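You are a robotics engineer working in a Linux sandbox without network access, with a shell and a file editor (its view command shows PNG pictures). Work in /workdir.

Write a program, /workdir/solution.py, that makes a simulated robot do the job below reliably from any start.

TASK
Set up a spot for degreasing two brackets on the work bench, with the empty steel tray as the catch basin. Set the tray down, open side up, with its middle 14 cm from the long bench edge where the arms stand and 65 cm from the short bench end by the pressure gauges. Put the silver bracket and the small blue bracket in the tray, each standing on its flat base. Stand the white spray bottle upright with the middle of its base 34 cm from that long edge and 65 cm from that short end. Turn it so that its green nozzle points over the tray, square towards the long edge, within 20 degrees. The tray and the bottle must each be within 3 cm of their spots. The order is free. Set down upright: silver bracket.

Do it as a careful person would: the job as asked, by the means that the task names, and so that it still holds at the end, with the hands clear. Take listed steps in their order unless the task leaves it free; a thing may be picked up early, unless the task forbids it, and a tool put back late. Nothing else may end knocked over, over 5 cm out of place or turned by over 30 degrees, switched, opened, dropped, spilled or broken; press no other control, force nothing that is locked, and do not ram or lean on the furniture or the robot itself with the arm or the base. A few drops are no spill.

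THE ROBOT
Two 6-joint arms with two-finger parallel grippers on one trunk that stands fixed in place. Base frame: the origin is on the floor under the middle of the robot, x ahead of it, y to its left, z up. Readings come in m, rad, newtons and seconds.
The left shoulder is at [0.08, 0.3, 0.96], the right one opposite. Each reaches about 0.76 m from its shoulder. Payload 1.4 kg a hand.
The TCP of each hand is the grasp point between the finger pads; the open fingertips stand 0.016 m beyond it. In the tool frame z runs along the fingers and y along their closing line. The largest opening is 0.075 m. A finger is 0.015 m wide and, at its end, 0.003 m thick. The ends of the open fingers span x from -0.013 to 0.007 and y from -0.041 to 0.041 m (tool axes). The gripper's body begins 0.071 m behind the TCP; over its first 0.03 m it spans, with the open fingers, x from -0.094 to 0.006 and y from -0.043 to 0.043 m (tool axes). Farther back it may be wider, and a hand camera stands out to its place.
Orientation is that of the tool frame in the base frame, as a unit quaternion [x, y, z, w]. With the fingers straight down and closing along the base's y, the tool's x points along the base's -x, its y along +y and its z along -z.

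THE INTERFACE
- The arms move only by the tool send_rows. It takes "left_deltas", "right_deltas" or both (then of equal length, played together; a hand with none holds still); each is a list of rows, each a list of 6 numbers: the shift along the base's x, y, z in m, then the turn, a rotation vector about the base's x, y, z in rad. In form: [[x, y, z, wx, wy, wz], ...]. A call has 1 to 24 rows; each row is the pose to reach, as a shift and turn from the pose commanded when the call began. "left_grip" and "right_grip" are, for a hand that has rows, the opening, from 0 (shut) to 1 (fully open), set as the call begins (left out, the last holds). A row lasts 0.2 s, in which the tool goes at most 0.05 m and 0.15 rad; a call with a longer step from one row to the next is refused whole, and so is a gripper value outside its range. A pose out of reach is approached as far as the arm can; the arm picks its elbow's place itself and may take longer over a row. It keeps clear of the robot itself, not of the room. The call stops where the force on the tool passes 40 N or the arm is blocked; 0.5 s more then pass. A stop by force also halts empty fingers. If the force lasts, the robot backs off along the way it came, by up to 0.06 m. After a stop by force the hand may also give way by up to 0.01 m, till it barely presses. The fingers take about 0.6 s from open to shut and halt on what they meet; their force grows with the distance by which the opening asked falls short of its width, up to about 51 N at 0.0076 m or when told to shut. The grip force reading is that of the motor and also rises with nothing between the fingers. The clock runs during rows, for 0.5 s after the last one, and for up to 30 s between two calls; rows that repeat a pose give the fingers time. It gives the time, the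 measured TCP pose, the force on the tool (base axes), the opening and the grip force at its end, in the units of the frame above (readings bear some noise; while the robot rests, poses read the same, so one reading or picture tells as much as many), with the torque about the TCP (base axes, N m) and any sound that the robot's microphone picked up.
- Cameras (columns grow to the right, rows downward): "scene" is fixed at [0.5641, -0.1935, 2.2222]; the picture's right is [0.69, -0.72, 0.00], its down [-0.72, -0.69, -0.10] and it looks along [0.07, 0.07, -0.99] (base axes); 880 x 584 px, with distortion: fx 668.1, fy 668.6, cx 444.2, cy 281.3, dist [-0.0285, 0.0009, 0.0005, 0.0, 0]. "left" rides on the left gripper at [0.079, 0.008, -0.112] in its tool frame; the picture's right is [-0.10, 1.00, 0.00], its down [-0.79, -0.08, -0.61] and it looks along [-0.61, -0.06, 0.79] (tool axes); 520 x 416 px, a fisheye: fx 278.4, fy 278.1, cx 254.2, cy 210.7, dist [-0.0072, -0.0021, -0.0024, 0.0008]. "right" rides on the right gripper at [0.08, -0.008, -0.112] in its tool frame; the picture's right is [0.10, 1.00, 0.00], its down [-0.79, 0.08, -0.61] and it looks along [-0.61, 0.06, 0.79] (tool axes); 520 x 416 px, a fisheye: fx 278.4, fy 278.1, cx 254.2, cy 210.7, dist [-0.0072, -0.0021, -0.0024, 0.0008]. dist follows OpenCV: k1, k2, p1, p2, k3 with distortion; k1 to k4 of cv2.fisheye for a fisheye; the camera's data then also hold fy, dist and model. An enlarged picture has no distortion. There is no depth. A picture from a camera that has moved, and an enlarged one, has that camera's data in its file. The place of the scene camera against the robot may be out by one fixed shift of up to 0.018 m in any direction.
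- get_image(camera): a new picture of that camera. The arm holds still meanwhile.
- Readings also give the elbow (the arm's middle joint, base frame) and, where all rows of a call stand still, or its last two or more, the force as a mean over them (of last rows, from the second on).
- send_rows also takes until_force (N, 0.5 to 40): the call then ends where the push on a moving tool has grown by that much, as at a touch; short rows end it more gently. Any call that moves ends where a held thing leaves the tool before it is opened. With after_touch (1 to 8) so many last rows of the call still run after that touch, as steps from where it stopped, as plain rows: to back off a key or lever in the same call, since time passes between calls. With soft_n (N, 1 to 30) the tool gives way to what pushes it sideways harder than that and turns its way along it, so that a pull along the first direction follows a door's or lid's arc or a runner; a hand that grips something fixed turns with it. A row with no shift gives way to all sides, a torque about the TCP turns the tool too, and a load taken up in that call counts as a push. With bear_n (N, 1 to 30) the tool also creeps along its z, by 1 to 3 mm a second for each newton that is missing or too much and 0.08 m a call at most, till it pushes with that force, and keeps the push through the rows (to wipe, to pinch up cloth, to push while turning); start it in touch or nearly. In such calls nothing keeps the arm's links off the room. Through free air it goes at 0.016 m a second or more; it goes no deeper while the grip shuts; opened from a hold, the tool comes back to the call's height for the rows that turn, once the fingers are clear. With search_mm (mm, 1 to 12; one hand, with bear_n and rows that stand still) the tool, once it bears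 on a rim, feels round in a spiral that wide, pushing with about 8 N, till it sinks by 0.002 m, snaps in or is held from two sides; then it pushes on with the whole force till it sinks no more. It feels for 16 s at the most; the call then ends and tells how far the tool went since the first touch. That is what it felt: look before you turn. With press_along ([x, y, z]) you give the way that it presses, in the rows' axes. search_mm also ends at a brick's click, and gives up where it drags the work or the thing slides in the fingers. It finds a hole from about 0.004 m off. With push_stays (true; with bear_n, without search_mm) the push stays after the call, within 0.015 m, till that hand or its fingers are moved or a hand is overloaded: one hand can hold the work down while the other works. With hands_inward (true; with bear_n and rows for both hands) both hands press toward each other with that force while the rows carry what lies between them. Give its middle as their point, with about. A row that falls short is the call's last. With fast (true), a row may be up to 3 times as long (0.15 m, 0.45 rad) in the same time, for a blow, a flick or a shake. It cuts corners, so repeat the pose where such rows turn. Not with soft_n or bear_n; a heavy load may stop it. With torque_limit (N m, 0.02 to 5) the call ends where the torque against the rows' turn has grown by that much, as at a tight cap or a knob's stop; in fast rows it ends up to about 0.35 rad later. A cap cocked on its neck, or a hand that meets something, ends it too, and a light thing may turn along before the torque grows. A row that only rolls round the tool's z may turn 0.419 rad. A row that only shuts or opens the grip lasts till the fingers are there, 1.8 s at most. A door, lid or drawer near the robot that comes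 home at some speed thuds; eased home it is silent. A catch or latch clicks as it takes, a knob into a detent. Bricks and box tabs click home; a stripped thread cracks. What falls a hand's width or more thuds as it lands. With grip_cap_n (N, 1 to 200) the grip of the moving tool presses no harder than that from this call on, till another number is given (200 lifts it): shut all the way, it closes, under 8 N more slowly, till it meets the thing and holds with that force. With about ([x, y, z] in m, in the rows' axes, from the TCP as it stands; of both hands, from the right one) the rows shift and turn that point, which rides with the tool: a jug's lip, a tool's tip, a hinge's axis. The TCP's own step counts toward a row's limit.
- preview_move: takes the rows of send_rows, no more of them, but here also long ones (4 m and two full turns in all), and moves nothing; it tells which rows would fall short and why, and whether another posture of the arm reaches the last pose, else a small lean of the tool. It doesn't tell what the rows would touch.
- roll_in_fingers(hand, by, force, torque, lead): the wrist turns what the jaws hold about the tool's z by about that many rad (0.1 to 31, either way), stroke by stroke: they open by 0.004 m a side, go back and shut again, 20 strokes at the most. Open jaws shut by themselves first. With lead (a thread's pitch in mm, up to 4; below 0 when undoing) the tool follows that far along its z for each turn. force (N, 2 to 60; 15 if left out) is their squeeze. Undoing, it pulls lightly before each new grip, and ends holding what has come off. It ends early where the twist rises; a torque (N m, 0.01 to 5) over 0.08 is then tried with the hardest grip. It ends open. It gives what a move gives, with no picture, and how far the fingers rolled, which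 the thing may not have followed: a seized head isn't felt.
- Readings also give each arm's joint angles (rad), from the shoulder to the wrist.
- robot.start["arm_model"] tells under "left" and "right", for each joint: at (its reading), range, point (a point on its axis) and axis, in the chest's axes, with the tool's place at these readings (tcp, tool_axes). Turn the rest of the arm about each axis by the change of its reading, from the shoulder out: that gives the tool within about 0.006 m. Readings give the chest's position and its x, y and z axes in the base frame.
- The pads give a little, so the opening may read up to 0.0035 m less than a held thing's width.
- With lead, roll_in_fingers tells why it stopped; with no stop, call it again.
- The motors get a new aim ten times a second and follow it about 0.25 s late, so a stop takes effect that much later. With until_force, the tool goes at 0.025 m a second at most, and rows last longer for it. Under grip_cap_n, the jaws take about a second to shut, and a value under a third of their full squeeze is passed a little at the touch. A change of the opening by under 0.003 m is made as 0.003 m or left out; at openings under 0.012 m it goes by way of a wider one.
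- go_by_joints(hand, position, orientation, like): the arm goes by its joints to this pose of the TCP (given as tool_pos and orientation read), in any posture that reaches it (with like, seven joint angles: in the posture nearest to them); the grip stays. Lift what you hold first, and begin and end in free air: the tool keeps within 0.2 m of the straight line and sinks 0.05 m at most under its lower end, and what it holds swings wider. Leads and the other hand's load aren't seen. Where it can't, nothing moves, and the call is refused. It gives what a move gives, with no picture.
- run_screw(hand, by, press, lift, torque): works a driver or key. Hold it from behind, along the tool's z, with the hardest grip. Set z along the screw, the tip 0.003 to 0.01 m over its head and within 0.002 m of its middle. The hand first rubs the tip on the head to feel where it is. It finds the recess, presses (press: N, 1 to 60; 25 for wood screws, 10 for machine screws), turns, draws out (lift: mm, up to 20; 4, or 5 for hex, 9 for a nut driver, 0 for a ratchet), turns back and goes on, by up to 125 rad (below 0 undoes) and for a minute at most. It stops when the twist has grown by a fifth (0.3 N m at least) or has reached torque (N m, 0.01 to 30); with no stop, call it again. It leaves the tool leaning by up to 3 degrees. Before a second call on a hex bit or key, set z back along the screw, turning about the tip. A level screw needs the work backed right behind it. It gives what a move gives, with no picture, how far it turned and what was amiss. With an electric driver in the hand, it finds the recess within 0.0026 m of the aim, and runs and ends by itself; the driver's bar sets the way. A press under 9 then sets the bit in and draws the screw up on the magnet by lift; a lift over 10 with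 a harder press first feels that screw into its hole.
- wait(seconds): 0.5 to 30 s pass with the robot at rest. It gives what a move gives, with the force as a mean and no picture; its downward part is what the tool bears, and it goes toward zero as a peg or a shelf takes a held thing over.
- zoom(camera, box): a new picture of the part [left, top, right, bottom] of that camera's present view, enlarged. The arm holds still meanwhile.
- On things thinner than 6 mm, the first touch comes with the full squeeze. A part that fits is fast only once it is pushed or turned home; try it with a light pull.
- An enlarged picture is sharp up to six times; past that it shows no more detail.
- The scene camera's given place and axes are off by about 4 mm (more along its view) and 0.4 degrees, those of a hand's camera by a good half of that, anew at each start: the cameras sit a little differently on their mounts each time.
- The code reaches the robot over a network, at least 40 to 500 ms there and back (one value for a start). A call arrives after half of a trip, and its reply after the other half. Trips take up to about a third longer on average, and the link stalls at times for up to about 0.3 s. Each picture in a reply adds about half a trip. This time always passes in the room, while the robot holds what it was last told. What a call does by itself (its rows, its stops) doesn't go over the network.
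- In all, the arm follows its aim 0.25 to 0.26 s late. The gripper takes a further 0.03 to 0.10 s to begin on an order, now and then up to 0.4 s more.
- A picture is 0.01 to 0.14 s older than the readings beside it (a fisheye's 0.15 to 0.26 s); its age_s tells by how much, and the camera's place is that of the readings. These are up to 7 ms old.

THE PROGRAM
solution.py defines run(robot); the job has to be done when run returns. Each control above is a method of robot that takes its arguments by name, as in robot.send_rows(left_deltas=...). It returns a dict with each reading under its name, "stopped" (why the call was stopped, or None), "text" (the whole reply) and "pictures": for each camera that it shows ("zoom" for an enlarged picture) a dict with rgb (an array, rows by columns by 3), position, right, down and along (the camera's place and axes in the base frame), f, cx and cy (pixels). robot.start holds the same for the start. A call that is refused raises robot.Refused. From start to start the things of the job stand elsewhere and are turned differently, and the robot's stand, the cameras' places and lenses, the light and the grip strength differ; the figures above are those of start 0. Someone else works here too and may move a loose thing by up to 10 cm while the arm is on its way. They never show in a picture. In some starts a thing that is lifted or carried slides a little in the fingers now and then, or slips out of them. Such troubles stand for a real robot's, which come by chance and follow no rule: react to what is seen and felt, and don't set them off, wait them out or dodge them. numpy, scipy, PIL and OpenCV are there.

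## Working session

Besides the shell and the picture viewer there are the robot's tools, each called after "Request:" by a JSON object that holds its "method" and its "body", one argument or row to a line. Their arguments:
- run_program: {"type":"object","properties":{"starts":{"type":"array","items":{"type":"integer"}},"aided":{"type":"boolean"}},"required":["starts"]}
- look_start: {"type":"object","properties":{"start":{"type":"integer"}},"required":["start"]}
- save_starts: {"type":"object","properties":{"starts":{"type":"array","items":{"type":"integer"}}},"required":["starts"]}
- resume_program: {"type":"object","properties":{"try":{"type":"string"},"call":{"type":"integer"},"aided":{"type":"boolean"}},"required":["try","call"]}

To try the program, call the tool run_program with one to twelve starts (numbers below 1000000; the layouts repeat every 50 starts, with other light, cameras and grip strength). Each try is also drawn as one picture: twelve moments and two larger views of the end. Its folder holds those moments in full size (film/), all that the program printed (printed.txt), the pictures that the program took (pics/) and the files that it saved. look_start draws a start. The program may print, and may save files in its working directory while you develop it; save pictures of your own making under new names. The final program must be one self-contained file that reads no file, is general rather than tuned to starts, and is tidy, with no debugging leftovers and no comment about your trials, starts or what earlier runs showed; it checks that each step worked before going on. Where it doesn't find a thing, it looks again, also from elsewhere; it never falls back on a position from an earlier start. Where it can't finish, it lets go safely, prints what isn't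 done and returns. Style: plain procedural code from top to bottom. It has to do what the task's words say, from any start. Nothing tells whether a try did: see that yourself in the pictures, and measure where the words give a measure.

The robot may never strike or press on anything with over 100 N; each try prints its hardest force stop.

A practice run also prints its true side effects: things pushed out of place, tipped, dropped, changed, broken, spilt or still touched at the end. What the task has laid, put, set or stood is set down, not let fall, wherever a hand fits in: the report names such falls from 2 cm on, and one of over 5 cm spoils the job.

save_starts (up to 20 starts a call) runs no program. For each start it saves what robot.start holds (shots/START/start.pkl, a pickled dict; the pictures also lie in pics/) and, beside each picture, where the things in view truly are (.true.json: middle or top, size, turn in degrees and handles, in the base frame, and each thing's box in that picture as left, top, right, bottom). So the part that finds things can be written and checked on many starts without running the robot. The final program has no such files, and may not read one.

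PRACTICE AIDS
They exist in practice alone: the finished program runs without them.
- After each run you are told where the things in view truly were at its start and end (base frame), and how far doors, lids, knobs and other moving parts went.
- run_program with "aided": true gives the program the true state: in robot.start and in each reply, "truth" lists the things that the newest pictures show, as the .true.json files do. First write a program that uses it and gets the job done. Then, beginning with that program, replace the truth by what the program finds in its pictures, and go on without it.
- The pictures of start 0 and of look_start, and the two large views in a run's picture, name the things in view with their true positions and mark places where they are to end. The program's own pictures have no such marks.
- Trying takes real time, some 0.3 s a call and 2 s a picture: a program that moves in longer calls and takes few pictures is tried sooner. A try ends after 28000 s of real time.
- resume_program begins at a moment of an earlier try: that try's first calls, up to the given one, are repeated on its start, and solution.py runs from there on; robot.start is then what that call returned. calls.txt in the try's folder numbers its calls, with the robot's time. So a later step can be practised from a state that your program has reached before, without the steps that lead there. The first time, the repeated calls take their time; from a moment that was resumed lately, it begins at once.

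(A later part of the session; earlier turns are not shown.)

```bash
cd /workdir/dev; cat src/40_plan.py
```

```text
# ---------------------------------------------------------------- planning

FINGERS_DOWN = pose(turn=(0, np.pi, 0))
LIFTS = np.array([0.016, 0.042, 0.056, 0.075])
CARRY_HEIGHTS = {BOTTLE: np.zeros(1), TRAY: LIFTS, SILVER: LIFTS, BLUE: LIFTS}


def leaning(heading, pitch, lean=0.0):
    """A tool pointing down, pitched towards a heading and leaned sideways."""
    return pose(turn=(0, 0, heading)) @ pose(turn=(lean, 0, 0)) @ pose(turn=(0, -pitch, 0)) @ FINGERS_DOWN


def pinch(spot, tip_height, turn, opening):
    """A tool whose fingertips stand over a spot with their lowest corner at a height."""
    corners = apply(turn, block((-0.013, 0.007), (-opening / 2, opening / 2), (0.016,)))
    middle = apply(turn, np.array([(-0.004, 0, 0.002)]))[0]
    return pose((spot[0] - middle[0], spot[1] - middle[1], tip_height - corners[:, 2].min())) @ turn


def list_grasps(name):
    """Ways to hold a thing, in its own frame.

    Each has the tool's pose before and after the shutting fingers have turned the thing,
    the opening, a cost, and whether the thing can be set down upright from it.
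    """
    grasps = []
    if name == BOTTLE:
        for pitch, skew in grid(np.radians((88, 94, 100, 106)), np.radians((-10, 0, 10))):
            tool = pose((0.004, 0, 0.2)) @ leaning(np.pi + skew, pitch)
            grasps.append((tool, tool, FULL_OPENING, 0.3 * abs(pitch - 1.64) + 8 * abs(skew), True))
    elif name == TRAY:
        walls = [((along, side * 0.0598), 0.0, 0.3 + 20 * abs(along)) for side in (-1, 1) for along in (-0.06, -0.03, 0, 0.03, 0.06)]
        walls += [((side * 0.0972, along), np.pi / 2, 1.5 + 30 * abs(along)) for side in (-1, 1)
                  for along in (-0.034, -0.027, -0.014, 0, 0.014, 0.027, 0.034)]
        for spot, heading, cost in walls:
            for flip, pitch, opening in grid((0, np.pi), np.radians((-24, -12, 0, 12, 24, 35, 44, 50, 54, 57)), (0.036, 0.024)):
                tool = pinch(spot, np.interp(pitch, (0.87, 1.0), (0.007, 0.011)), leaning(heading + flip, pitch), opening)
                grasps.append((tool, tool, opening, cost + 0.8 * (pitch - 0.2) ** 2 + 80 * (0.036 - opening), True))
    else:
        for flip, pitch, skew, lean, opening in grid((0, np.pi), np.radians((-36, -24, -12, 0, 12, 24, 35, 45, 52, 57)),
                                                     np.radians((-40, -25, -10, 0, 10, 25, 40)),
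                                                     np.radians((-24, -16, -8, 0, 8, 16, 24)), (0.052, 0.068)):
            if opening < 0.06 and (abs(skew) > 0.2 or abs(lean) > 0.2):
                continue
            tool = pinch((0, 0), 0.009, leaning(flip + skew, pitch, lean), opening)
            cost = 0.8 * (pitch - 0.2) ** 2 + 5 * abs(skew) + 12 * abs(lean)
            turned = skew if abs(skew) < 0.5 else 0.0
            grasps.append((tool, pose(turn=(0, 0, -turned)) @ tool, opening, cost, abs(lean) < 0.2))
    return grasps


def list_lying_grasps():
    """Ways to hold a fallen bracket: by the rim of its upper ear to stand it up, or across to shift it."""
    grasps = []
    for side, slant in grid((-1, 1), np.radians((30, 35, 40, 45, 50, 55, 60))):
        tool = pose((0, 0.011, 0.024)) @ leaning(-side * np.pi / 2, side * slant) @ pose((0.004, 0, -0.008))
        grasps.append((tool, tool, 0.056, 0.0, True))
    middle = np.linalg.inv(ON_SIDE) @ pose((0, -0.019, -0.003))
    return grasps + [(middle @ tool, middle @ hold, FULL_OPENING, cost + 3, False)
                     for tool, hold, opening, cost, _ in list_grasps(SILVER) if opening > 0.06]


def as_table(grasps):
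    return dict(zip(("tools", "holds", "openings", "costs", "upright"), map(np.array, zip(*grasps))))


def grasps_of(world, name):
    return LYING_GRASPS if is_lying(world["places"][name]) else GRASPS[name]


GRASPS = {name: as_table(list_grasps(name)) for name in SHAPES}
LYING_GRASPS = as_table(list_lying_grasps())
STAND_OFFS = {BOTTLE: (0.125, 0.085, 0.04), TRAY: (0.085, 0.04), SILVER: (0.09, 0.045), BLUE: (0.09, 0.045)}
RELEASE_OPENINGS = {BOTTLE: 0.075, TRAY: 0.03, SILVER: 0.046, BLUE: 0.046}


def backed_off(tools, distance):
    return tools @ pose(vector(0, 0, -np.asarray(distance)))


def approach_lines(name, tools):
    """Tool poses along the straight way in to each grasp; the new axis comes last but two."""
    return backed_off(tools[..., None, :, :], np.linspace(0, STAND_OFFS[name][0], 5))


def reach_cost(name, hand, tools):
    """The strain of reaching a grasp along its line and of lifting from it."""
    poses = np.stack([tools, pose((0, 0, LIFTS[0])) @ tools, backed_off(tools, STAND_OFFS[name][0])], -3)
    return solve_arm(hand, poses)[1] @ (0.6, 0.3, 0.1)


def pick_costs(world, name, hand):
    grasps = grasps_of(world, name)
    tools = world["places"][name] @ grasps["tools"]
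    costs = grasps["costs"] + reach_cost(name, hand, tools)
    for opening in np.unique(grasps["openings"]):
        some = np.isfinite(costs) & (grasps["openings"] == opening)
        if some.any():
            costs[some] += crowding(arm_gap(world, hand, approach_lines(name, tools[some]), opening).min(-1))
    return costs


def in_tray(world, name, border=0.0):
    """Whether a bracket's plate lies inside the tray's walls, with a border to spare."""
    if TRAY not in world["places"] or name not in world["places"]:
        return False
    corners = apply(np.linalg.inv(world["places"][TRAY]) @ world["places"][name], SHAPES[name]["parts"][0])
    return bool((abs(corners[:, :2]) < (0.097 - border, 0.059 - border)).all())


def riders(world, name):
    """What moves along when a thing is moved."""
    return [name] + [other for other in BRACKETS if name == TRAY and in_tray(world, other, -0.01)]


def spot_pose(world, name):
    if name == BOTTLE:
        return world["bench"] @ pose((*BOTTLE_SPOT, 0), (0, 0, np.pi))
    return world["bench"] @ pose((*TRAY_SPOT, 0), (0, 0, np.pi / 2))


def final_places(world, name):
    """The places in which a thing is done, and a cost for each."""
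    if name == BOTTLE:
        short, turn = grid((0, 0.004, 0.008, 0.012, 0.016, 0.02), np.radians((-6, 0, 6))).T
        return spot_pose(world, name) @ pose(vector(short, 0, 0), vector(0, 0, turn)), 130 * short + 5 * abs(turn)
    if name == TRAY:
        turn = np.arange(24) * np.pi / 12
        return spot_pose(world, name) @ pose(turn=vector(0, 0, turn)), 6 * abs(wrap(turn, np.pi))
    along, turn = grid((-0.052, -0.044, -0.03, 0.03, 0.044, 0.052), np.arange(24) * np.pi / 12).T
    local = pose(vector(along, 0, TRAY_FLOOR), vector(0, 0, turn))
    corners = apply(local, SHAPES[name]["parts"][0])
    room = np.minimum(((0.094, 0.057) - abs(corners[..., :2])).min((1, 2)), 2 * abs(corners[..., 0]).min(1) + 0.004)
    places = world["places"][TRAY] @ local
    costs = crowding(room) + 25 * abs(abs(along) - 0.046)
    for other in BRACKETS:
        if other != name and other in world["places"] and not in_tray(world, other):
            nearer = apart(places, world["places"][other]) < apart(world["places"][TRAY], world["places"][other])
            costs = costs + 1.5 * nearer
    return places, costs


def bench_places(world, name):
    """A grid of upright places on the near part of the bench that leave the others' spots free."""
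    x, y, turn = grid(np.arange(SHAPES[name]["radius"] * 0.7 + 0.03, 0.3, 0.04), np.arange(0.35, 1.35, 0.04), np.arange(12) * np.pi / 6).T
    places = world["bench"] @ pose(vector(x, y, 0), vector(0, 0, turn))
    for other in (BOTTLE, TRAY):
        if other != name:
            places = places[apart(places, spot_pose(world, other)) > SHAPES[name]["radius"] + SHAPES[other]["radius"] + 0.02]
    return places


def resting_places(world, name, final):
    """Places on the bench from which the next grasp finishes the job, and a cost for each."""
    places, grasps = bench_places(world, name), GRASPS[name]
    onward = np.full(len(places), np.inf)
    plain = np.flatnonzero(grasps["upright"] & (grasps["costs"] < grasps["costs"].min() + (0.5 if name in BRACKETS else 1.6)))
    for hand in HANDS:
        tools = grasps["holds"][plain]
        finish = (reach_cost(name, hand, final[0][:, None] @ tools) + final[1][:, None]).min(0) + grasps["costs"][plain]
        for index in np.argsort(finish)[:12]:
            onward = np.minimum(onward, finish[index] + reach_cost(name, hand, places @ tools[index]))
    return places, 5 + onward + 2 * apart(places, final[0][0]) + 3 * (apart(places, world["places"][name]) < 0.03)


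def righting_places(world, name):
    """Places to lay a fallen bracket so that the next grasp can stand it up, and a cost for each."""
    places, tools = bench_places(world, name)[:, None], LYING_GRASPS["tools"][LYING_GRASPS["upright"]]
    onward = [reach_cost(name, hand, places @ tools) + reach_cost(name, hand, places @ ON_SIDE @ tools) for hand in HANDS]
    return places[:, 0] @ ON_SIDE, 10 + np.min(onward, (0, 2)) + 2 * apart(places[:, 0], world["places"][name])


def set_down_cost(world, name, hand, grasp, places):
    """The crowding met in setting a thing down at each place, opening the hand and backing off."""
    lines = approach_lines(name, places @ grasp)
    moving = riders(world, name)
    hand_gap = arm_gap(world, hand, lines, RELEASE_OPENINGS[name], moving).min(-1)
    own_gap = gap_to_things(world, apply(places, thing_balls(name)), 0.0, moving).min(-1)
    return crowding(hand_gap) + crowding(own_gap)


def plan_carry(world, name, hand, grasp, start, goal):
    """The lowest, freest way to carry a held thing from over one place to over another, or None."""
    moving, heights = riders(world, name), CARRY_HEIGHTS[name]
    own = thing_balls(name) - (0, 0, 0.008 if name == TRAY else 0)
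    opening = 0.004 if name == TRAY else 0.03
    height_costs = 30 * (heights - heights[0]) + 6 * (heights > 0.05)

    def gaps(places):
        return np.minimum(arm_gap(world, hand, places @ grasp, opening, moving),
                          gap_to_things(world, apply(places, own), 0.0, moving).min(-1))

    a, b = start[:2, 3], goal[:2, 3]
    share = np.linspace(0, 1, int(np.linalg.norm(b - a) / 0.018) + 7)
    sideways = (b - a)[::-1] * (1, -1) / max(np.linalg.norm(b - a), 1e-6)
    turn = wrap(yaw_of(goal) - yaw_of(start))
    tilts = pose(turn=np.linspace(*(twist(standing(0, 0, yaw_of(end)), end)[3:] @ standing(0, 0, yaw_of(end))[:3, :3]
                                    for end in (start, goal)), len(share)))
    tilts[:, 2, 3] = -apply(tilts, thing_balls(name))[..., 2].min(1)
    inward = np.linalg.inv(world["bench"])[0]
    least_at_start = min(gaps(start) - 0.004, 0.006)
    best, best_cost = None, np.inf
    for aside, where, sweep in [(aside, where, sweep) for aside in (0, -0.05, 0.05, -0.1, 0.1, -0.16, 0.16)
                                for where in ((0.5, 0.15, 0.85) if aside else (0.5,))
                                for sweep in (turn, turn - np.copysign(2 * np.pi, turn))]:
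        detour = 5 * abs(aside) + 0.2 * abs(sweep)
        if detour >= best_cost:
            continue
        xy = a + share[:, None] * (b - a) + np.interp(share, (0, where, 1), (0, aside, 0))[:, None] * sideways
        places = standing(xy[:, :1], xy[:, 1:], yaw_of(start) + share[:, None] * sweep, heights) @ tilts[:, None]
        strain = solve_arm(hand, places @ grasp)[1]
        if not np.isfinite(strain.min(1)).all() or (places[..., 3] @ inward).min() < min(start[:, 3] @ inward - 0.002, 0.05):
            continue
        gap = gaps(places)
        least = np.minimum(least_at_start + 0.25 * np.linalg.norm(xy - a, axis=1), 0.006)[:, None]
        costs = 0.2 * strain + np.where(gap > least, 4 * ramp(gap, 0.018, 0.002) ** 2, np.inf) + height_costs
        level = np.pad(costs.argmin(1), 1)
        steps = np.arange(len(share))
        raised = np.maximum.reduce([level[:-2], level[1:-1], level[2:]])
        level = np.where(np.isfinite(costs[steps, raised]), raised, level[1:-1])
        cost = detour + costs[steps, level].mean() + 0.5 * costs[steps, level].max()
        if cost < best_cost:
            best, best_cost = places[steps, level], cost
    return best, best_cost


def plan_transfer(world, name, targets, is_final, avoid=()):
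    """The best hand, grasp and target for one pick and set-down, or None.

    targets are places with costs. Grasps that hold a thing tilted only serve to bring it nearer.
    """
    places, place_costs = (column[np.isfinite(targets[1])] for column in targets)
    if not len(places):
        return None
    grasps, start = grasps_of(world, name), world["places"][name]
    options = []
    for hand in HANDS:
        costs = np.where(grasps["upright"] | (not is_final), pick_costs(world, name, hand), np.inf)
        for failed in avoid:
            costs[failed["index"] % len(costs)] += 2.0 * (failed["name"] == name and failed["hand"] == hand)
        for index in np.argsort(costs)[:24]:
            if np.isfinite(costs[index]):
                total = (costs[index] + place_costs + reach_cost(name, hand, places @ grasps["holds"][index])
                         + 0.15 * abs(wrap(yaw_of(places) - yaw_of(start))))
                options.append((total.min(), hand, index, total))
    best, best_cost, carries = None, np.inf, 0
    for least, hand, index, total in sorted(options, key=lambda option: option[0]):
        if least >= best_cost - 0.3 or (best and carries >= 6) or carries >= 16:
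            break
        tool, hold = grasps["tools"][index], grasps["holds"][index]
        few = np.argsort(total)[:150]
        few = few[np.isfinite(total[few])]
        total = total[few] + set_down_cost(world, name, hand, hold, places[few])
        if total.min() >= best_cost - 0.3:
            continue
        target = few[total.argmin()]
        carries += 1
        path, cost = plan_carry(world, name, hand, hold, start @ tool @ np.linalg.inv(hold), places[target])
        if total.min() + cost < best_cost:
            best_cost = total.min() + cost
            best = {"name": name, "hand": hand, "index": index, "grasp": tool, "hold": hold, "opening": grasps["openings"][index],
                    "target": places[target], "final": is_final, "cost": best_cost, "path": path}
    return best


def plan_towards_goal(world, name, avoid):
    """A transfer that finishes a thing or, where that is hard, makes it easier."""
    final = final_places(world, name)
    plan = plan_transfer(world, name, final, True, avoid)
    if plan is None or plan["cost"] > 8:
        plan = cheapest([plan, plan_transfer(world, name, resting_places(world, name, final), False, avoid)])
    if is_lying(world["places"][name]) and (plan is None or plan["cost"] > 14):
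        plan = cheapest([plan, plan_transfer(world, name, righting_places(world, name), False, avoid)])
    return plan


def cheapest(plans):
    return min(filter(None, plans), key=lambda plan: plan["cost"], default=None)


def without(world, names):
    return dict(world, places={name: place for name, place in world["places"].items() if name not in names})


def swept_room(world, plan):
    """Centres and radii of balls that fill the room which a plan needs."""
    ends = np.array([world["places"][plan["name"]] @ plan["grasp"], plan["target"] @ plan["hold"]])
    tools = np.vstack([*approach_lines(plan["name"], ends), plan["path"] @ plan["hold"]])
    centres, radii = arm_balls(plan["hand"], tools, plan["opening"])
    own = apply(plan["path"], thing_balls(plan["name"])).reshape(-1, 3) - (0, 0, LIFTS[0])
    return np.vstack([centres.reshape(-1, 3), own]), np.r_[np.tile(radii, len(tools)), np.zeros(len(own))]


def plan_clearing(world, plan, others, avoid):
    """A plan that moves one of the other things out of the way of a plan, or None."""
    centres, radii = swept_room(world, plan)
    for name in others:
        alone = dict(world, places={name: world["places"][name]}, clutter=[])
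        if gap_to_things(alone, centres, radii, ()).min() > 0.004:
            continue
        low = centres[:, 2] - radii < BENCH_TOP + SHAPES[name]["height"] + 0.015
        settled = dict(world, places={**world["places"], TRAY: spot_pose(world, TRAY)})
        places, costs = resting_places(world, name, final_places(settled, name))
        room = cKDTree(centres[low, :2]).query(places[:, :2, 3])[0] - SHAPES[name]["radius"]
        clearing = plan_transfer(world, name, (places, costs + crowding(room - 0.02)), False, avoid)
        if clearing:
            return clearing
    return None


def plan_next(world, undone, failures, moves):
    """The next transfer: bottle and tray come first, and what is in their way is moved aside."""
    ready = [name for name in undone if name in world["places"] and (name not in BRACKETS or TRAY not in undone)]
    if ready and ready[0] in BRACKETS:
        return cheapest([plan_towards_goal(world, name, failures) for name in ready])
    for name in ready:
        plan = plan_towards_goal(world, name, failures)
        if plan is None or plan["cost"] > 9 or plan["path"][:, 2, 3].max() > BENCH_TOP + 0.045:
            others = [other for other in (*BRACKETS, TRAY) if other in world["places"] and other not in riders(world, name)
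                      and moves[other] < 3 and (plan is None or other in BRACKETS)]
            free = plan_towards_goal(without(world, others), name, failures)
            if free and (plan is None or free["cost"] < plan["cost"] - 1):
                plan = plan_clearing(world, free, others, failures) or plan
        if plan:
            return plan
    return None


def plan_transit(world, hand, start, goal, opening):
    """Tool poses that take the empty hand to a pose by its joints, clear of everything; or None."""
    ends = solve_arm(hand, np.array([start, goal]))[0]
    end_gaps = arm_gap(world, hand, np.array([start, goal]), opening)
    share = np.linspace(0, 1, 17)[:, None]
    random = np.random.default_rng(0)
    best, best_cost = None, np.inf
    for spread, count in ((0, 1), (0.3, 60), (0.6, 120), (0.9, 200)):
        via = ends[0] + random.uniform(0.5 - spread / 2, 0.5 + spread / 2, (count, 6)) * (ends[1] - ends[0])
        via += spread * random.normal(size=(count, 6)) * (0.4, 0.7, 0.7, 0.7, 0.4, 0.3) - spread * np.array([0, 0.5, 0, 0, 0, 0])
        via = np.clip(via, np.maximum(JOINT_LOW + 0.1, (-9, -1.1, 0.3, -9, -1.2, -9)), np.minimum(JOINT_HIGH - 0.1, (9, 9, 9, 9, 1.2, 9)))[:, None]
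        joints = np.concatenate([ends[0] + share * (via - ends[0]), via + share[1:] * (ends[1] - via)], 1)
        tools = arm_frames(hand, joints)[2]
        travel = np.cumsum(np.linalg.norm(np.diff(tools[..., :3, 3], axis=1, prepend=tools[:, :1, :3, 3]), axis=-1), 1)
        wanted = np.minimum.reduce([np.full(travel.shape, 0.04), end_gaps[0] - 0.004 + 0.2 * travel,
                                    end_gaps[1] - 0.004 + 0.2 * (travel[:, -1:] - travel)])
        lacking = np.maximum(wanted - arm_gap(world, hand, tools, opening), 0).max(1)
        costs = np.where(lacking < 0.02, 100 * lacking + travel[:, -1] + 0.1 * abs(np.diff(joints, axis=1)).sum((1, 2)), np.inf)
        if costs.min() < best_cost:
            best, best_cost = tools[costs.argmin()], costs.min()
            if lacking[costs.argmin()] < 0.003:
                break
    return best




def plan_lookouts(world, view, points):
    """Free poses of a hand, high over the bench's edge, in the order of how well its camera shows some points."""
    hand = view["camera"]
    joints = np.random.default_rng(0).uniform((-1.1, -0.6, 0.5, -1.3, -1.1, -1.9), (1.1, 0.9, 2.3, 1.3, 1.1, 1.9), (30000, 6))
    tools = arm_frames(hand, joints)[2]
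    inward = tools[..., 3] @ np.linalg.inv(world["bench"])[0]
    tools = tools[(tools[:, 2, 3] > BENCH_TOP + 0.15) & (tools[:, 0, 3] > 0.25) & (inward < 0.12) & (tools[:, 1, 3] * arm_base(hand)[1] > 0)]
    shown = at(view["open"], project(view, apply(tool_pose(world, hand) @ np.linalg.inv(tools), points)))
    rays = apply(tools, CAMERA[None]) - points
    detail = rays[..., 2] / np.linalg.norm(rays, axis=-1) ** 2
    best = tools[np.argsort(-(shown * detail).mean(1))[:100]]
    return best[arm_gap(world, hand, best, FULL_OPENING) > 0.04]
```

```bash
cd /workdir/dev; cat src/60_look.py src/70_job.py
```

```text
# ---------------------------------------------------------------- looking

SURE = 0.66  # a fit from above that is this good ends the search
LEAST_FROM_ABOVE = {BOTTLE: 0.5, TRAY: 0.5, SILVER: 0.6, BLUE: 0.6}
LEAST_FROM_HAND = 0.47

# Spreads of what is misread: the scene camera's shift in x and y, then the left and the right arm's joints.
FIRST_DOUBT = np.diag(np.r_[0.012, 0.012, np.tile((0.018, 0.032, 0.028, 0.028, 0.032, 0.035), 2)] ** 2)
SIGHTING_NOISE = np.array([0.005, 0.005, 0.004, 0.022, 0.022, 0.035])


def cover_arms(world, view):
    for hand in HANDS:
        centres, radii = arm_balls(hand, tool_pose(world, hand), grip_width(world, hand))
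        sizes = radii * view["f"] / np.linalg.norm(centres - view["position"], axis=1)
        for (u, v), size in zip(project(view, centres), sizes):
            cv2.circle(view["open"], (int(u), int(v)), int(1.2 * size) + 3, 0, -1)


def look(world, camera, box=None):
    """A new view from a camera, or an enlarged part of it, with the robot itself covered."""
    if box is None:
        picture = world["robot"].get_image(camera=camera)["pictures"][camera]
    else:
        picture = world["robot"].zoom(camera=camera, box=box)["pictures"]["zoom"]
    if camera == "scene":
        view = analyse(corrected(picture, world["correction"]))
        cover_arms(world, view)
    else:
        tool = tool_pose(world, camera)
        view = analyse(corrected(picture, tool @ np.linalg.inv(read_pose(world, camera))))
        cover(view, [apply(tool, part) for part in gripper_outline(grip_width(world, camera))], 3)
    view["camera"] = camera
    return view


def zoom_in(world, view, name, guess):
    """The part of a view round the guessed place of a thing, enlarged, with the other things covered."""
    reach = SHAPES[name]["radius"] + 0.05
    corners = project(view, guess[:3, 3] + block((-reach, reach), (0,), (0, SHAPES[name]["height"])))
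    middle = (corners.min(0) + corners.max(0)) / 2
    size = np.array(view["open"].shape[::-1])
    half = min(max(np.linalg.norm(corners - middle, axis=1).max(), 40), size[1] / 2)
    middle = np.clip(middle, half, size - half)
    close = look(world, view["camera"], np.r_[middle - half, middle + half].round().astype(int).tolist())
    for other, place in world["places"].items():
        if other not in (name, TRAY):
            cover_thing(close, other, place)
    return close


def check_from_above(world, name):
    """Where the scene camera shows a thing, at the height and near the place that it is known to have; or None."""
    known = world["places"][name]
    shape = LYING_SHAPES[name] if is_lying(known) else SHAPES[name]
    place, quality = search_near(shape, zoom_in(world, world["scene"], name, known), known, known[:3, 3], on_bench(0.25))
    return place if quality > LEAST_FROM_ABOVE[name] else None


def still_there(world, name):
    place = check_from_above(world, name)
    return place is not None and apart(place, world["places"][name]) < 0.008


def resting(world, name, place, lying):
    """A thing's place made level, upright or lying, on the bench or on the tray's floor."""
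    level = standing(place[0, 3], place[1, 3], yaw_of(place)) @ (ON_SIDE if lying else np.eye(4))
    if name in BRACKETS and in_tray(dict(world, places={**world["places"], name: level}), name, -0.01):
        level[2, 3] += TRAY_FLOOR
    return level


def find(world, view, name):
    """Check the likely places of a thing in enlarged parts of a view. Returns its place or None.

    A bracket that was seen before may since have fallen over, or into the tray, where its colour doesn't stand out.
    """
    last = world["last_seen"].get(name)
    guesses = ([] if last is None else [last]) + search_bench(name, view, world["bench"])[:4]
    may_have_fallen = last is not None and name in BRACKETS
    if may_have_fallen and TRAY in world["places"]:
        guesses += list(world["places"][TRAY] @ pose(block((-0.055, 0, 0.055), (-0.022, 0.022), (0,))))
    best, best_quality = None, LEAST_FROM_ABOVE[name]
    for index, guess in enumerate(guesses):
        if any(apart(guess, other) < 0.015 for other in guesses[:index]) or not at(view["open"], project(view, guess[:3, 3])) + (index == 0):
            continue
        close = zoom_in(world, view, name, guess)
        for lying in (False, True)[:1 + may_have_fallen]:
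            start = resting(world, name, guess, lying)
            place, quality = search_near((LYING_SHAPES if lying else SHAPES)[name], close, start, start[:3, 3],
                                         on_bench(3.0 if name in BRACKETS else 0.25))
            if quality > best_quality:
                best, best_quality = resting(world, name, place, lying), quality
            if quality > SURE:
                return best
    return best


def survey(world):
    """Find the things and everything else on the bench in the scene camera's pictures."""
    view = world["scene"] = look(world, "scene")
    world["last_seen"], world["places"] = {**world["last_seen"], **world["places"]}, {}
    for name in (BOTTLE, TRAY, BLUE, SILVER):
        place = find(world, view, name)
        if place is not None:
            world["places"][name] = place
            if name != TRAY:
                cover_thing(view, name, place)
    map_bench(world)


def map_bench(world):
    for name, place in world["places"].items():
        cover(world["scene"], [apply(place, part) for part in SHAPES[name]["parts"]], 4)
    world["clutter"] = map_clutter(world["scene"], world["bench"])


def view_of(world, hand, points):
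    """Take a hand to where its camera shows some points of the bench well. Returns that view or None."""
    for tool in plan_lookouts(world, look(world, hand), apply(world["bench"], points))[:5]:
        if not go_to(world, hand, tool, FULL_OPENING):
            set_opening(world, hand, FULL_OPENING)
            return look(world, hand)
    return None


def look_around(world):
    """Look with the hand cameras for what the scene camera doesn't show."""
    for hand, first in (("left", 0.85), ("right", 0.45), ("left", 0.55), ("right", 0.7)):
        missing = [name for name in SHAPES if name not in world["places"]]
        if not missing:
            break
        view = view_of(world, hand, grid(np.linspace(0.02, 0.45, 5), first + np.linspace(0, 0.4, 5), (0,)))
        for name in missing if view else ():
            place = find(world, view, name)
            if place is not None:
                world["places"][name] = place
        park(world, hand)
    map_bench(world)


def locate_bench(world):
    """Find the bench from above and, where neither end shows there, with a hand camera. Returns whether that worked."""
    found = find_bench(look(world, "scene")) or find_bench(look(world, "scene"))
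    if not found:
        return False
    world["bench"], world["correction"], end_seen = found
    if end_seen:
        return True
    survey(world)
    for farthest in (0.45, 0.3, 0.6):
        view = view_of(world, "right", grid(np.linspace(-0.03, 1.0, 8), np.linspace(-0.12, farthest, 6), (0,)))
        offset = view and end_offset(view, world["scene"], world["bench"])
        park(world, "right")
        if offset is not None:
            world["bench"] = world["bench"] @ pose((0, offset, 0))
            return True
    return False


def misread_slope(world, hand):
    """How each thing that may be misread displaces what a hand camera sees."""
    slope = np.zeros((6, 14))
    slope[:2, :2] = np.eye(2)
    first = 2 + 6 * HANDS.index(hand)
    slope[:, first:first + 6] = jacobian(hand, read_joints(world, hand))
    return slope


def sighting_spread(world, hand):
    """The covariance between where a hand camera sees a thing and where the scene camera does."""
    slope = misread_slope(world, hand)
    return slope @ world["doubt"] @ slope.T + np.diag(SIGHTING_NOISE ** 2)


def calibrate(world, hand, name, seen):
    """Learn from a sighting how the joints and the scene camera are misread (a Kalman step).

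    Returns the sighting as it reads after that.
    """
    tool, slope = tool_pose(world, hand), misread_slope(world, hand)
    surprise = twist(tool, seen @ np.linalg.inv(world["places"][name]) @ tool)
    gain = world["doubt"] @ slope.T @ np.linalg.inv(sighting_spread(world, hand))
    world["doubt"] = world["doubt"] - gain @ slope @ world["doubt"]
    shift, left, right = np.split(gain @ surprise, (2, 8))
    world["misread"] = {"left": world["misread"]["left"] + left, "right": world["misread"]["right"] + right}
    move = pose((*shift, 0))
    world["correction"], world["bench"] = move @ world["correction"], move @ world["bench"]
    world["scene"] = corrected(world["scene"], move)
    world["places"] = {other: move @ place for other, place in world["places"].items()}
    return tool_pose(world, hand) @ np.linalg.inv(tool) @ seen


def sight(world, hand, name, guess, slack, held=None):
    """Look for a thing near a guess with a hand camera. Returns its place or None."""
    view = look(world, hand)
    if held:
        cover_thing(view, held, world["places"][held])
    shape = LYING_SHAPES[name] if is_lying(guess) else HAND_SHAPES[name]
    pivot = guess if slack[3] > 0.1 else tool_pose(world, hand)
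    place, quality = search_near(shape, view, guess, pivot[:3, 3], slack)
    return place if quality > LEAST_FROM_HAND else None


# ---------------------------------------------------------------- picking up and setting down

HELD_WIDTHS = {BOTTLE: (0.022, 0.037), TRAY: (0.0008, 0.012), SILVER: (0.022, 0.042), BLUE: (0.022, 0.042)}
SLIDING = np.array([0.004, 0.004, 0.01, 0.11, 0.11, 0.22])  # how far a bracket may shift and turn in the fingers
LEANING = np.array([0.007, 0.007, 0.006, 0.2, 0.2, 0.25])  # and how far when it is let go of
BOTTLE_LIFT = 4.0  # newtons; the full bottle's whole weight would bend the arm too far, so it skims the bench


def goal_anchor(world, name):
    return world["places"][TRAY] if name in BRACKETS and TRAY in world["places"] else spot_pose(world, name)


def target_of(world, plan):
    return goal_anchor(world, plan["name"]) @ plan["offset"]


def holds(world, hand, name):
    return HELD_WIDTHS[name][0] < grip_width(world, hand) < HELD_WIDTHS[name][1]


def pick_up(world, plan):
    """Home in on a thing and shut the fingers on it. Returns what went wrong, or None."""
    name, hand, grasp = plan["name"], plan["hand"], plan["grasp"]
    stand_offs, askew = STAND_OFFS[name], name in world["askew"]
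    trouble = go_to(world, hand, backed_off(world["places"][name] @ grasp, stand_offs[0]), plan["opening"])
    if trouble:
        return trouble
    seen, slack = world["places"][name], 1.2 * np.sqrt(np.diag(sighting_spread(world, hand)))
    for stage, stand_off in enumerate(stand_offs):
        seen = sight(world, hand, name, seen, np.maximum(slack, askew * LEANING))
        if seen is None or (stage == 0 and apart(seen, world["places"][name]) > 0.015 and not plan["repeated"] and not still_there(world, name)):
            return "the hand camera doesn't show it where it was"
        seen, slack = seen if askew else calibrate(world, hand, name, seen), SIGHTING_NOISE
        if np.isinf(solve_arm(hand, seen @ grasp)[1]):
            return "it is out of reach"
        trouble = settle(world, hand, backed_off(seen @ grasp, stand_off - 0.005), 1)
        if not trouble and stand_off != stand_offs[-1]:
            trouble = follow(world, hand, [backed_off(seen @ grasp, stand_offs[stage + 1])], CAREFUL)
        if trouble:
            return trouble
    trouble = settle(world, hand, seen @ grasp, 3)
    if trouble or np.linalg.norm(twist(tool_pose(world, hand), seen @ grasp)[:3]) > 0.01:
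        return trouble or "the hand doesn't get there"
    plan["shut"] = True
    set_opening(world, hand, 0)
    return None if holds(world, hand, name) else "the fingers missed it"


def held_place(world, plan):
    """Where the held thing is, going by the hand."""
    world["places"][plan["name"]] = tool_pose(world, plan["hand"]) @ np.linalg.inv(plan["hold"])
    return world["places"][plan["name"]]


def allow_for(world, plan, place):
    """Correct the hold for a held thing that is seen in a place."""
    plan["hold"] = np.linalg.inv(place) @ tool_pose(world, plan["hand"])


def watch_hold(world, plan):
    """See whether a bracket has slid in the fingers."""
    held = held_place(world, plan)
    seen = sight(world, plan["hand"], plan["name"], held, SLIDING)
    if seen is not None and np.linalg.norm((seen - held)[:3, 3]) > 0.004:
        allow_for(world, plan, pose((seen - held)[:3, 3]) @ held)


def take_aim(world, plan):
    """Measure how the held thing stands to its target. Returns what is wrong, or None."""
    name, hand, held = plan["name"], plan["hand"], held_place(world, plan)
    if name in BRACKETS:
        seen = sight(world, hand, TRAY, world["places"][TRAY], 1.3 * SIGHTING_NOISE, name)
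        if seen is not None and apart(seen, world["places"][TRAY]) < 0.015:
            calibrate(world, hand, TRAY, seen)
        elif not plan["repeated"] and not still_there(world, TRAY):
            return "the tray isn't where it was"
    else:
        seen = check_from_above(world, name)
        if seen is not None:
            allow_for(world, plan, seen)
    return None


def carry(world, plan):
    """Carry the held thing to its target and set it down; in trouble, take it back. Returns what went wrong, or None."""
    name, hand = plan["name"], plan["hand"]
    lift = BOTTLE_LIFT if name == BOTTLE else None
    start, path = held_place(world, plan), plan["path"].copy()
    path[:, :2, 3] += np.linspace((start - path[0])[:2, 3], (target_of(world, plan) - path[-1])[:2, 3], len(path))
    trouble = follow(world, hand, path[:1] @ plan["hold"], SLOW, lift=lift)
    if not trouble and name != BOTTLE:
        trouble = settle(world, hand, path[0] @ plan["hold"], 3)
    for leg in np.array_split(path[1:], len(path) // 4 + 1):
        if trouble:
            break
        if name in BRACKETS:
            watch_hold(world, plan)
        trouble = follow(world, hand, leg @ plan["hold"], CAREFUL, lift=lift)
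    if not trouble and plan["final"]:
        trouble = take_aim(world, plan)
    if holds(world, hand, name):
        if trouble:
            follow(world, hand, path[apart(path, held_place(world, plan)).argmin()::-1] @ plan["hold"], CAREFUL, lift=lift)
        set_down(world, hand, (start if trouble else target_of(world, plan)) @ plan["hold"], lift)
    held = held_place(world, plan)
    world["places"][name] = resting(world, name, held, is_lying(held))
    return trouble


def set_down(world, hand, goal, lift):
    """Bring the held thing down at a pose of the tool until the bench or the tray bears it."""
    if lift:
        short = twist(tool_pose(world, hand), goal)[:3] * (1, 1, 0)
        follow(world, hand, [pose(short) @ goal], SLOW, lift=lift)
    elif not settle(world, hand, pose((0, 0, 0.01)) @ goal, 2):
        stalls = 0
        for _ in range(10):
            height = tool_pose(world, hand)[2, 3]
            if stalls >= (2 if height < goal[2, 3] + 0.007 else 4) or follow(world, hand, [pose((0, 0, height - 0.005 - goal[2, 3])) @ goal], SLOW):
                break
            stalls = stalls + 1 if height - tool_pose(world, hand)[2, 3] < 0.002 else 0
    follow(world, hand, [tool_pose(world, hand)], SLOW, lift=0.0)


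def let_go(world, plan):
    """Open the fingers, back off the way the hand came, see whether a bracket stands flat, and park."""
    name, hand = plan["name"], plan["hand"]
    opening = min(max(RELEASE_OPENINGS[name], grip_width(world, hand) + 0.018), FULL_OPENING)
    for _ in range(3):
        if plan["shut"] and grip_width(world, hand) < opening - 0.004:
            set_opening(world, hand, opening)
    tool = tool_pose(world, hand)
    if apart(tool, world["places"][name]) < SHAPES[name]["radius"] + 0.05:
        lifted = pose((0, 0, 0 if name == BOTTLE else 0.022)) @ tool
        follow(world, hand, [lifted, backed_off(lifted, STAND_OFFS[name][0] - 0.03 * (name != BOTTLE))], CAREFUL)
        if name in BRACKETS:
            seen = sight(world, hand, name, world["places"][name], LEANING)
            flat = seen is not None and seen[2, 2] > np.cos(np.radians(8))
            world["askew"] = world["askew"] - {name} if flat else world["askew"] | {name}
    park(world, hand)


# ---------------------------------------------------------------- the job

MOST_CYCLES = 14


def is_done(world, name):
    if name not in world["places"]:
        return False
    place = world["places"][name]
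    if name in BRACKETS:
        return in_tray(world, name) and not is_lying(place) and name not in world["askew"]
    spot = spot_pose(world, name)
    fussy = world["moves"][name] < 4 and len(riders(world, name)) == 1
    limit = 0.026 if not fussy else 0.024 if name == BOTTLE else 0.016
    return apart(place, spot) < limit and (name == TRAY or abs(wrap(yaw_of(place) - yaw_of(spot))) < np.radians(14))


def run(robot):
    world = {"robot": robot, "reading": robot.start, "aim": {}, "misread": dict.fromkeys(HANDS, np.zeros(6)),
             "doubt": FIRST_DOUBT, "correction": np.eye(4), "places": {}, "last_seen": {}, "askew": set(),
             "moves": dict.fromkeys(SHAPES, 0)}
    for hand in HANDS:
        raise_and_park(world, hand)
    if not locate_bench(world):
        print("Nothing is done: the bench wasn't found.")
        return
    failures, last_failed = [], None
    for cycle in range(MOST_CYCLES + 1):
        survey(world)
        look_around(world)
        undone = [name for name in SHAPES if not is_done(world, name)]
        if not undone or cycle == MOST_CYCLES:
            break
        plan = plan_next(world, undone, failures, world["moves"])
        if plan is None:
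            break
        name = plan["name"]
        plan.update(offset=np.linalg.inv(goal_anchor(world, name)) @ plan["target"], repeated=name == last_failed, shut=False)
        trouble = pick_up(world, plan) or carry(world, plan)
        let_go(world, plan)
        last_failed = name if trouble else None
        if trouble:
            print(f"The {name} wasn't set down as planned: {trouble}.")
            failures.append(plan)
            world["doubt"] = world["doubt"] + 0.15 * FIRST_DOUBT
        else:
            world["moves"][name] += 1
    print("Not done: " + ", ".join(undone) + "." if undone else "The job is done.")
```

```bash
cd /workdir/dev; cat hooks.py lib.py lg.sh show.py ed.py build.py; ls ../runs | tail -30
```

```text
# ======================= DEV HOOKS =======================
import pickle as _pk, time as _tm, traceback as _tb, builtins as _bi
np.set_printoptions(precision=3, suppress=True, linewidth=200)
_TN = {BOTTLE: 'spray bottle', TRAY: 'steel parts tray', SILVER: 'plain bracket', BLUE: 'small blue bracket'}
_L = {'calls': [], 'fits': [], 'n': 0, 'truth': {}, 'surveys': [], 'text': [], 'brief': []}
def _log(*a): _L['text'].append(' '.join(map(str, a)))
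def print(*a): _log(*a); _L['brief'].append(f"#{_L['n']} " + ' '.join(map(str, a)))
def _true(n):
    t = _L['truth'].get(_TN[n])
    if t is None: return None
    c = t['centre']; a = np.radians(t.get('yaw', 0))
    if n == BOTTLE: return standing(c[0]+.003*np.cos(a), c[1]+.003*np.sin(a), a+np.pi, c[2]-1.035)
    return standing(c[0], c[1], a, c[2]-.9-SHAPES[n]['height']/2)
def _err(n, p):
    t = _true(n)
    if t is None: return ''
    return f"err {((p-t)[:3,3]*1000).round().astype(int)} {np.degrees(wrap(yaw_of(p)-yaw_of(t),SHAPES[n]['period'])):.0f}deg"
class _Proxy:
    def __init__(s, r):
        s._r = r; s.start = r.start; s.Refused = r.Refused
        for t in r.start.get('truth') or []: _L['truth'][t['name']] = t
    def __getattr__(s, k):
        f = getattr(s._r, k)
        def g(**kw):
            r = f(**kw); _L['n'] += 1
            _L['calls'].append((k, kw, {a: b for a, b in r.items() if a != 'pictures'}))
            if k == 'send_rows':
                h = 'left' if 'left_deltas' in kw else 'right'; d = np.array(kw[h+'_deltas'])
                oor = [r[a][-40:] for a in r if 'reach' in a]; snd = [l for l in r['text'].split('\n') if 'sound' in l or 'hear' in l]
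                _log(f"      #{_L['n']} t{r['time_s']} {h[0]} n{len(d)} d{(d[-1,:3]*1000).round()} -> {(np.array(r[h+'_tool_pos'])*1000).round()} F{r[h+'_contact_force']} w{r[h+'_gripper_width']}", r['stopped'] or '', oor or '', snd or '')
                if snd: print('SOUND', snd)
            for t in r.get('truth') or []:
                o = _L['truth'].get(t['name'])
                if o and 'centre' in t and 'tilt' in t and 'spacer' not in t['name'] and (np.linalg.norm(np.subtract(o['centre'], t['centre'])) > .002 or o['tilt'] != t['tilt'] or abs(o['yaw'] - t['yaw']) > 1):
                    _log(f"        TRUE #{_L['n']} {t['name']} {t['centre']} yaw{t['yaw']} tilt{t['tilt']} foot{t['foot_top_z'][0]} moved {(np.subtract(t['centre'], o['centre'])*1000).round()} {t['yaw']-o['yaw']}")
                _L['truth'][t['name']] = t
            return r
        return g
def _pack(view):
    v = {k: view[k] for k in ('position','right','down','along','f','cx','cy','fy','dist','model') if k in view}
    v['jpg'] = cv2.imencode('.jpg', view['rgb'], [1, 97])[1]; v['openpng'] = cv2.imencode('.png', view['open'])[1]
    return v
_search_near = search_near
def search_near(shape, view, guess, *a, **k):
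    t0 = _tm.process_time(); r = _search_near(shape, view, guess, *a, **k); p, q = r[:2]
    name = ([n for n in SHAPES if shape is SHAPES[n] or shape is HAND_SHAPES[n] or shape is LYING_SHAPES.get(n)] + [None])[0]
    kind = 'hand' if view.get('model') == 'fisheye' else 'zoom'
    _L['fits'].append(dict(n=_L['n'], kind=kind, name=name, view=_pack(view), guess=guess, args=a, kw=k, place=p, q=q, true=name and _true(name), truth=dict(_L['truth'])))
    _log(f"    fit{len(_L['fits'])-1} #{_L['n']} {kind} {str(name)[:6]} q{q:.2f} at {p[:3,3]} d{((p-guess)[:3,3]*1000).round().astype(int)} tilt{np.degrees(p[:2,2]).round(1)} {name and _err(name,p)} {_tm.process_time()-t0:.1f}s")
    return r
_plan_next = plan_next
def plan_next(world, undone, *a):
    t0 = _tm.process_time(); p = _plan_next(world, undone, *a)
    _L['surveys'].append({k: v for k, v in world.items() if k not in ('robot', 'reading', 'scene')} | {'places': dict(world['places']), 'moves': dict(world['moves']), 'undone': undone, 'scene': _pack(world['scene']), 'plan': p, 'n': _L['n']})
    if len(_L['surveys']) == 1 and BLUE in world['places'] and 'work bench front' in _L['truth']:
        fx, fy, _ = _L['truth']['work bench front']['top']; print('spot', (1000*((spot_pose(world, TRAY) - world['places'][BLUE] + _true(BLUE))[:2, 3] - (fx+.01, fy-.17))).round())
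    if p is None: print('PLAN none', undone)
    else:
        G = p['grasp']
        print(f"{p['name'][:6]} {p['hand'][0]} {'FIN' if p['final'] else 'rel'} c{p['cost']:.0f} p{-np.degrees(np.arctan2(G[2,0],-G[2,2])):.0f} h{(p['path'][:,2,3].max()-.9)*1000:.0f}")
        _log(f"PLAN g{grasps_of(world, p['name'])['costs'][p['index']]:.1f} to {p['target'][:2,3]} {np.degrees(yaw_of(p['target'])):.0f} {_tm.process_time()-t0:.1f}s")
    return p
def _aim(w, p):
    n = p['name']; ref = TRAY if n in BRACKETS else BLUE
    if _true(n) is None or ref not in w['places']: return ''
    return (((held_place(w, p) - w['places'][ref]) - (_true(n) - _true(ref)))[:3, 3]*1000).round().astype(int)
def _trace(fn):
    f = globals()[fn]
    def g(*a, **k):
        _log('  ', fn, f"#{_L['n']}")
        if fn == 'take_aim': e0 = _aim(*a)
        r = f(*a, **k)
        if fn == 'take_aim': _log('     AIM', a[1]['name'][:4], e0, '->', _aim(*a))
        if fn == 'calibrate': _log('     misread', np.degrees(a[0]['misread'][a[1]]).round(1), 'bench', a[0]['bench'][:2, 3])
        if fn == 'view_of':
            print('LOOKOUT', a[1])
            if r: _L.setdefault('views', []).append(dict(view=_pack(r), scene=_pack(a[0]['scene']), bench=a[0]['bench'], places=dict(a[0]['places']), truth=dict(_L['truth'])))
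        if fn == 'let_go' and a[0]['askew']: print('ASKEW', a[0]['askew'])
        if fn == 'let_go': _log('     placed', _err(a[1]['name'], goal_anchor(a[0], a[1]['name']) @ a[1]['offset']))
        return r
    globals()[fn] = g
for _f in ('pick_up', 'carry', 'set_down', 'let_go', 'survey', 'calibrate', 'take_aim', 'allow_for', 'view_of'): _trace(_f)
_run = run
def run(robot):
    try: _run(_Proxy(robot))
    except Exception: print(_tb.format_exc())
    finally:
        if 'work bench front' in _L['truth']:
            fx, fy, _ = _L['truth']['work bench front']['top']; T, B = _true(TRAY), _true(BOTTLE); tl = [_L['truth'][_TN[n]]['tilt'] for n in SHAPES]
            e = [np.hypot(T[0,3]-fx-.01, T[1,3]-fy+.17), np.hypot(B[0,3]-fx-.21, B[1,3]-fy+.17)]; y = np.degrees(wrap(yaw_of(B)-np.pi)); ins = [in_tray({'places': {TRAY: T, n: _true(n)}}, n) for n in BRACKETS]
            print('OK' if max(e) < .03 and abs(y) < 20 and all(ins) and max(tl) < 5 else 'FAIL', f'T{e[0]*1000:.0f} B{e[1]*1000:.0f} {y:.0f}deg', '' if all(ins) else ins, '' if max(tl) < 5 else tl)
        _pk.dump(_L, open('log.pkl', 'wb')); open('log.txt', 'w').write('\n'.join(_L['text'])); _bi.print(' | '.join(_L['brief']))
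import glob
exec(''.join(open(f).read() for f in sorted(glob.glob('/workdir/dev/src/*.py'))))
import pickle, json, time, sys
np.set_printoptions(precision=3,suppress=True,linewidth=220)
TN={BOTTLE:'spray bottle',TRAY:'steel parts tray',SILVER:'plain bracket',BLUE:'small blue bracket'}
def load(i):
    s=pickle.load(open(f'/workdir/shots/{i}/start.pkl','rb')); T={}
    for c in ['left','right','scene']:
        for t in json.load(open(f'/workdir/shots/{i}/pics/000_{c}.true.json'))['things']: T[t['name']]=t
    return s,T
def true_pose(T,n):
    t=T[TN[n]]; c=t['centre']; a=np.radians(t['yaw'])
    if n==BOTTLE: return standing(c[0]+.003*np.cos(a),c[1]+.003*np.sin(a),a+np.pi,c[2]-1.035)
    return standing(c[0],c[1],a,c[2]-.9-SHAPES[n]['height']/2)
def draw(view,items,k=1,box=None):
    im=view['rgb'][...,::-1].copy()
    if 'open' in view: im[view['open']==0]=im[view['open']==0]//2+np.array([40,0,40],np.uint8)
    im=cv2.resize(im,None,fx=k,fy=k,interpolation=cv2.INTER_CUBIC)
    for shape,place,col in items:
        p,_=visible_edges(shape,place,view)
        for u,v in project(view,apply(place,p)): cv2.circle(im,(int(((u+.5)*k-.5)*8),int(((v+.5)*k-.5)*8)),7,col,-1,cv2.LINE_AA,3)
    return im
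def runlog(r):
    a,_,b=str(r).partition('.'); d=glob.glob(f'/workdir/runs/{int(a):03d}_start{b or chr(42)}')[0]; return pickle.load(open(d+'/log.pkl','rb'))
def unpack(v):
    v=dict(v); v['rgb']=cv2.imdecode(v['jpg'],1); o=cv2.imdecode(v['openpng'],0); v=analyse(v); v['open']=o; return v
def sheet(ims,cols,W,out='/workdir/dev/a.jpg'):
    ims=[cv2.resize(m,(W,int(m.shape[0]*W/m.shape[1])),interpolation=cv2.INTER_AREA) for m in ims]; rows=[]
    for i in range(0,len(ims),cols):
        r=ims[i:i+cols]; H=max(m.shape[0] for m in r)
        rows.append(np.hstack([cv2.copyMakeBorder(m,0,H-m.shape[0],0,0,0) for m in r]+[np.zeros((H,W,3),np.uint8)]*(cols-len(r))))
    cv2.imwrite(out,np.vstack(rows),[1,92])
def world_of(L,k):
    w=dict(L['surveys'][k]); w['scene']=unpack(w['scene']); return w
def showmap(w,plan=None):
    im=np.zeros(w['clutter'][0][1].shape+(3,),np.uint8); im[w['clutter'][0][1]<=0]=(120,120,120); im[w['clutter'][1][1]<=0]=(60,60,200)
    top=from_above(w['scene'],w['scene']['rgb'],w['bench']@pose((-.1,-.1,0)),(im.shape[0]*.004-1e-6,im.shape[1]*.004-1e-6),.004)[...,::-1]
    im=np.where(im>0,im//2+top//2,top); im=cv2.resize(im,None,fx=3,fy=3,interpolation=0)
    def px(p): return ((apply(np.linalg.inv(w['bench']),p)[:,1::-1]/.004+25.5)*3).astype(np.int32)
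    for n,p in w['places'].items():
        for part in SHAPES[n]['parts']: cv2.polylines(im,[cv2.convexHull(px(apply(p,part)))],True,(255,0,255))
    if plan: cv2.polylines(im,[px(plan['path'][:,:3,3])],False,(0,0,255))
    return im[:600][::-1,::-1].copy()
#!/bin/bash
# lg.sh run.start from to [all]
f=$(printf "/workdir/runs/%03d_start%s/log.txt" ${1%.*} ${1#*.})
awk -v a=$2 -v b=$3 '{ if (match($0,/#[0-9]+/)) n=substr($0,RSTART+1,RLENGTH-1)+0; if (n>=a && n<=b) print }' $f | { [ -n "$4" ] && cat || grep -v "^      #"; } | sed 's/  */ /g; s/\[ /[/g' | cut -c1-170
from lib import *
cols=int(sys.argv[1]); W=int(sys.argv[2]); ims=[]; logs={}
for a in sys.argv[3:]:
    r,ks=a.split(':'); L=logs.setdefault(r,runlog(r))
    for k in ks.split(','):
        f=L['fits'][int(k)]; v=unpack(f['view']); im=draw(v,[(SHAPES[f['name']],f['place'],(0,0,255))],2 if W>560 else 1)
        if f['kind']=='hand': im=im[::-1,::-1].copy()
        cv2.putText(im,f"{r}:{k} {f['name'][:6]} q{f['q']:.2f}",(5,22),0,.7,(255,255,0),2); ims.append(im)
sheet(ims,cols,W)
import re
def sub(f,a,b):
    f='/workdir/dev/'+(f if '.' in f else __import__('glob').glob('/workdir/dev/src/'+f+'*')[0][13:]); s=open(f).read(); assert s.count(a)==1,(f,a,s.count(a)); open(f,'w').write(s.replace(a,b))
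def fn(f,name,new):
    f=__import__('glob').glob('/workdir/dev/src/'+f+'*')[0]; s=open(f).read()
    m=re.search(r'^def '+name+r'\(.*?(?=^\S|\Z)',s,re.S|re.M) if False else None
    i=s.index('def '+name+'('); m=re.search(r'\n\n\n(?=\S)|\n*\Z',s[i:]); j=i+m.start()
    open(f,'w').write(s[:i]+new.strip('\n')+s[j:] if new.strip() else s[:i]+s[j:].lstrip('\n'))
import glob,sys
s='\n\n\n'.join(open(f).read().strip('\n') for f in sorted(glob.glob('/workdir/dev/src/*.py')))+'\n'
if 'dev' in sys.argv: s+=open('/workdir/dev/hooks.py').read()
for a in sys.argv[2:]: s+=open(f'/workdir/dev/{a}.py').read()
compile(s,'s','exec'); open('/workdir/solution.py','w').write(s); print(s.count('\n'),'lines')
013_start1
013_start20
014_start1
014_start10
014_start2
014_start4
014_start6
014_start7
014_start8
014_start9
015_start18
015_start25
015_start30
015_start31
015_start33
015_start36
016_start11
016_start20
016_start25
016_start30
016_start33
016_start8
017_start12
017_start13
017_start14
017_start15
017_start16
017_start17
017_start18
017_start33
```

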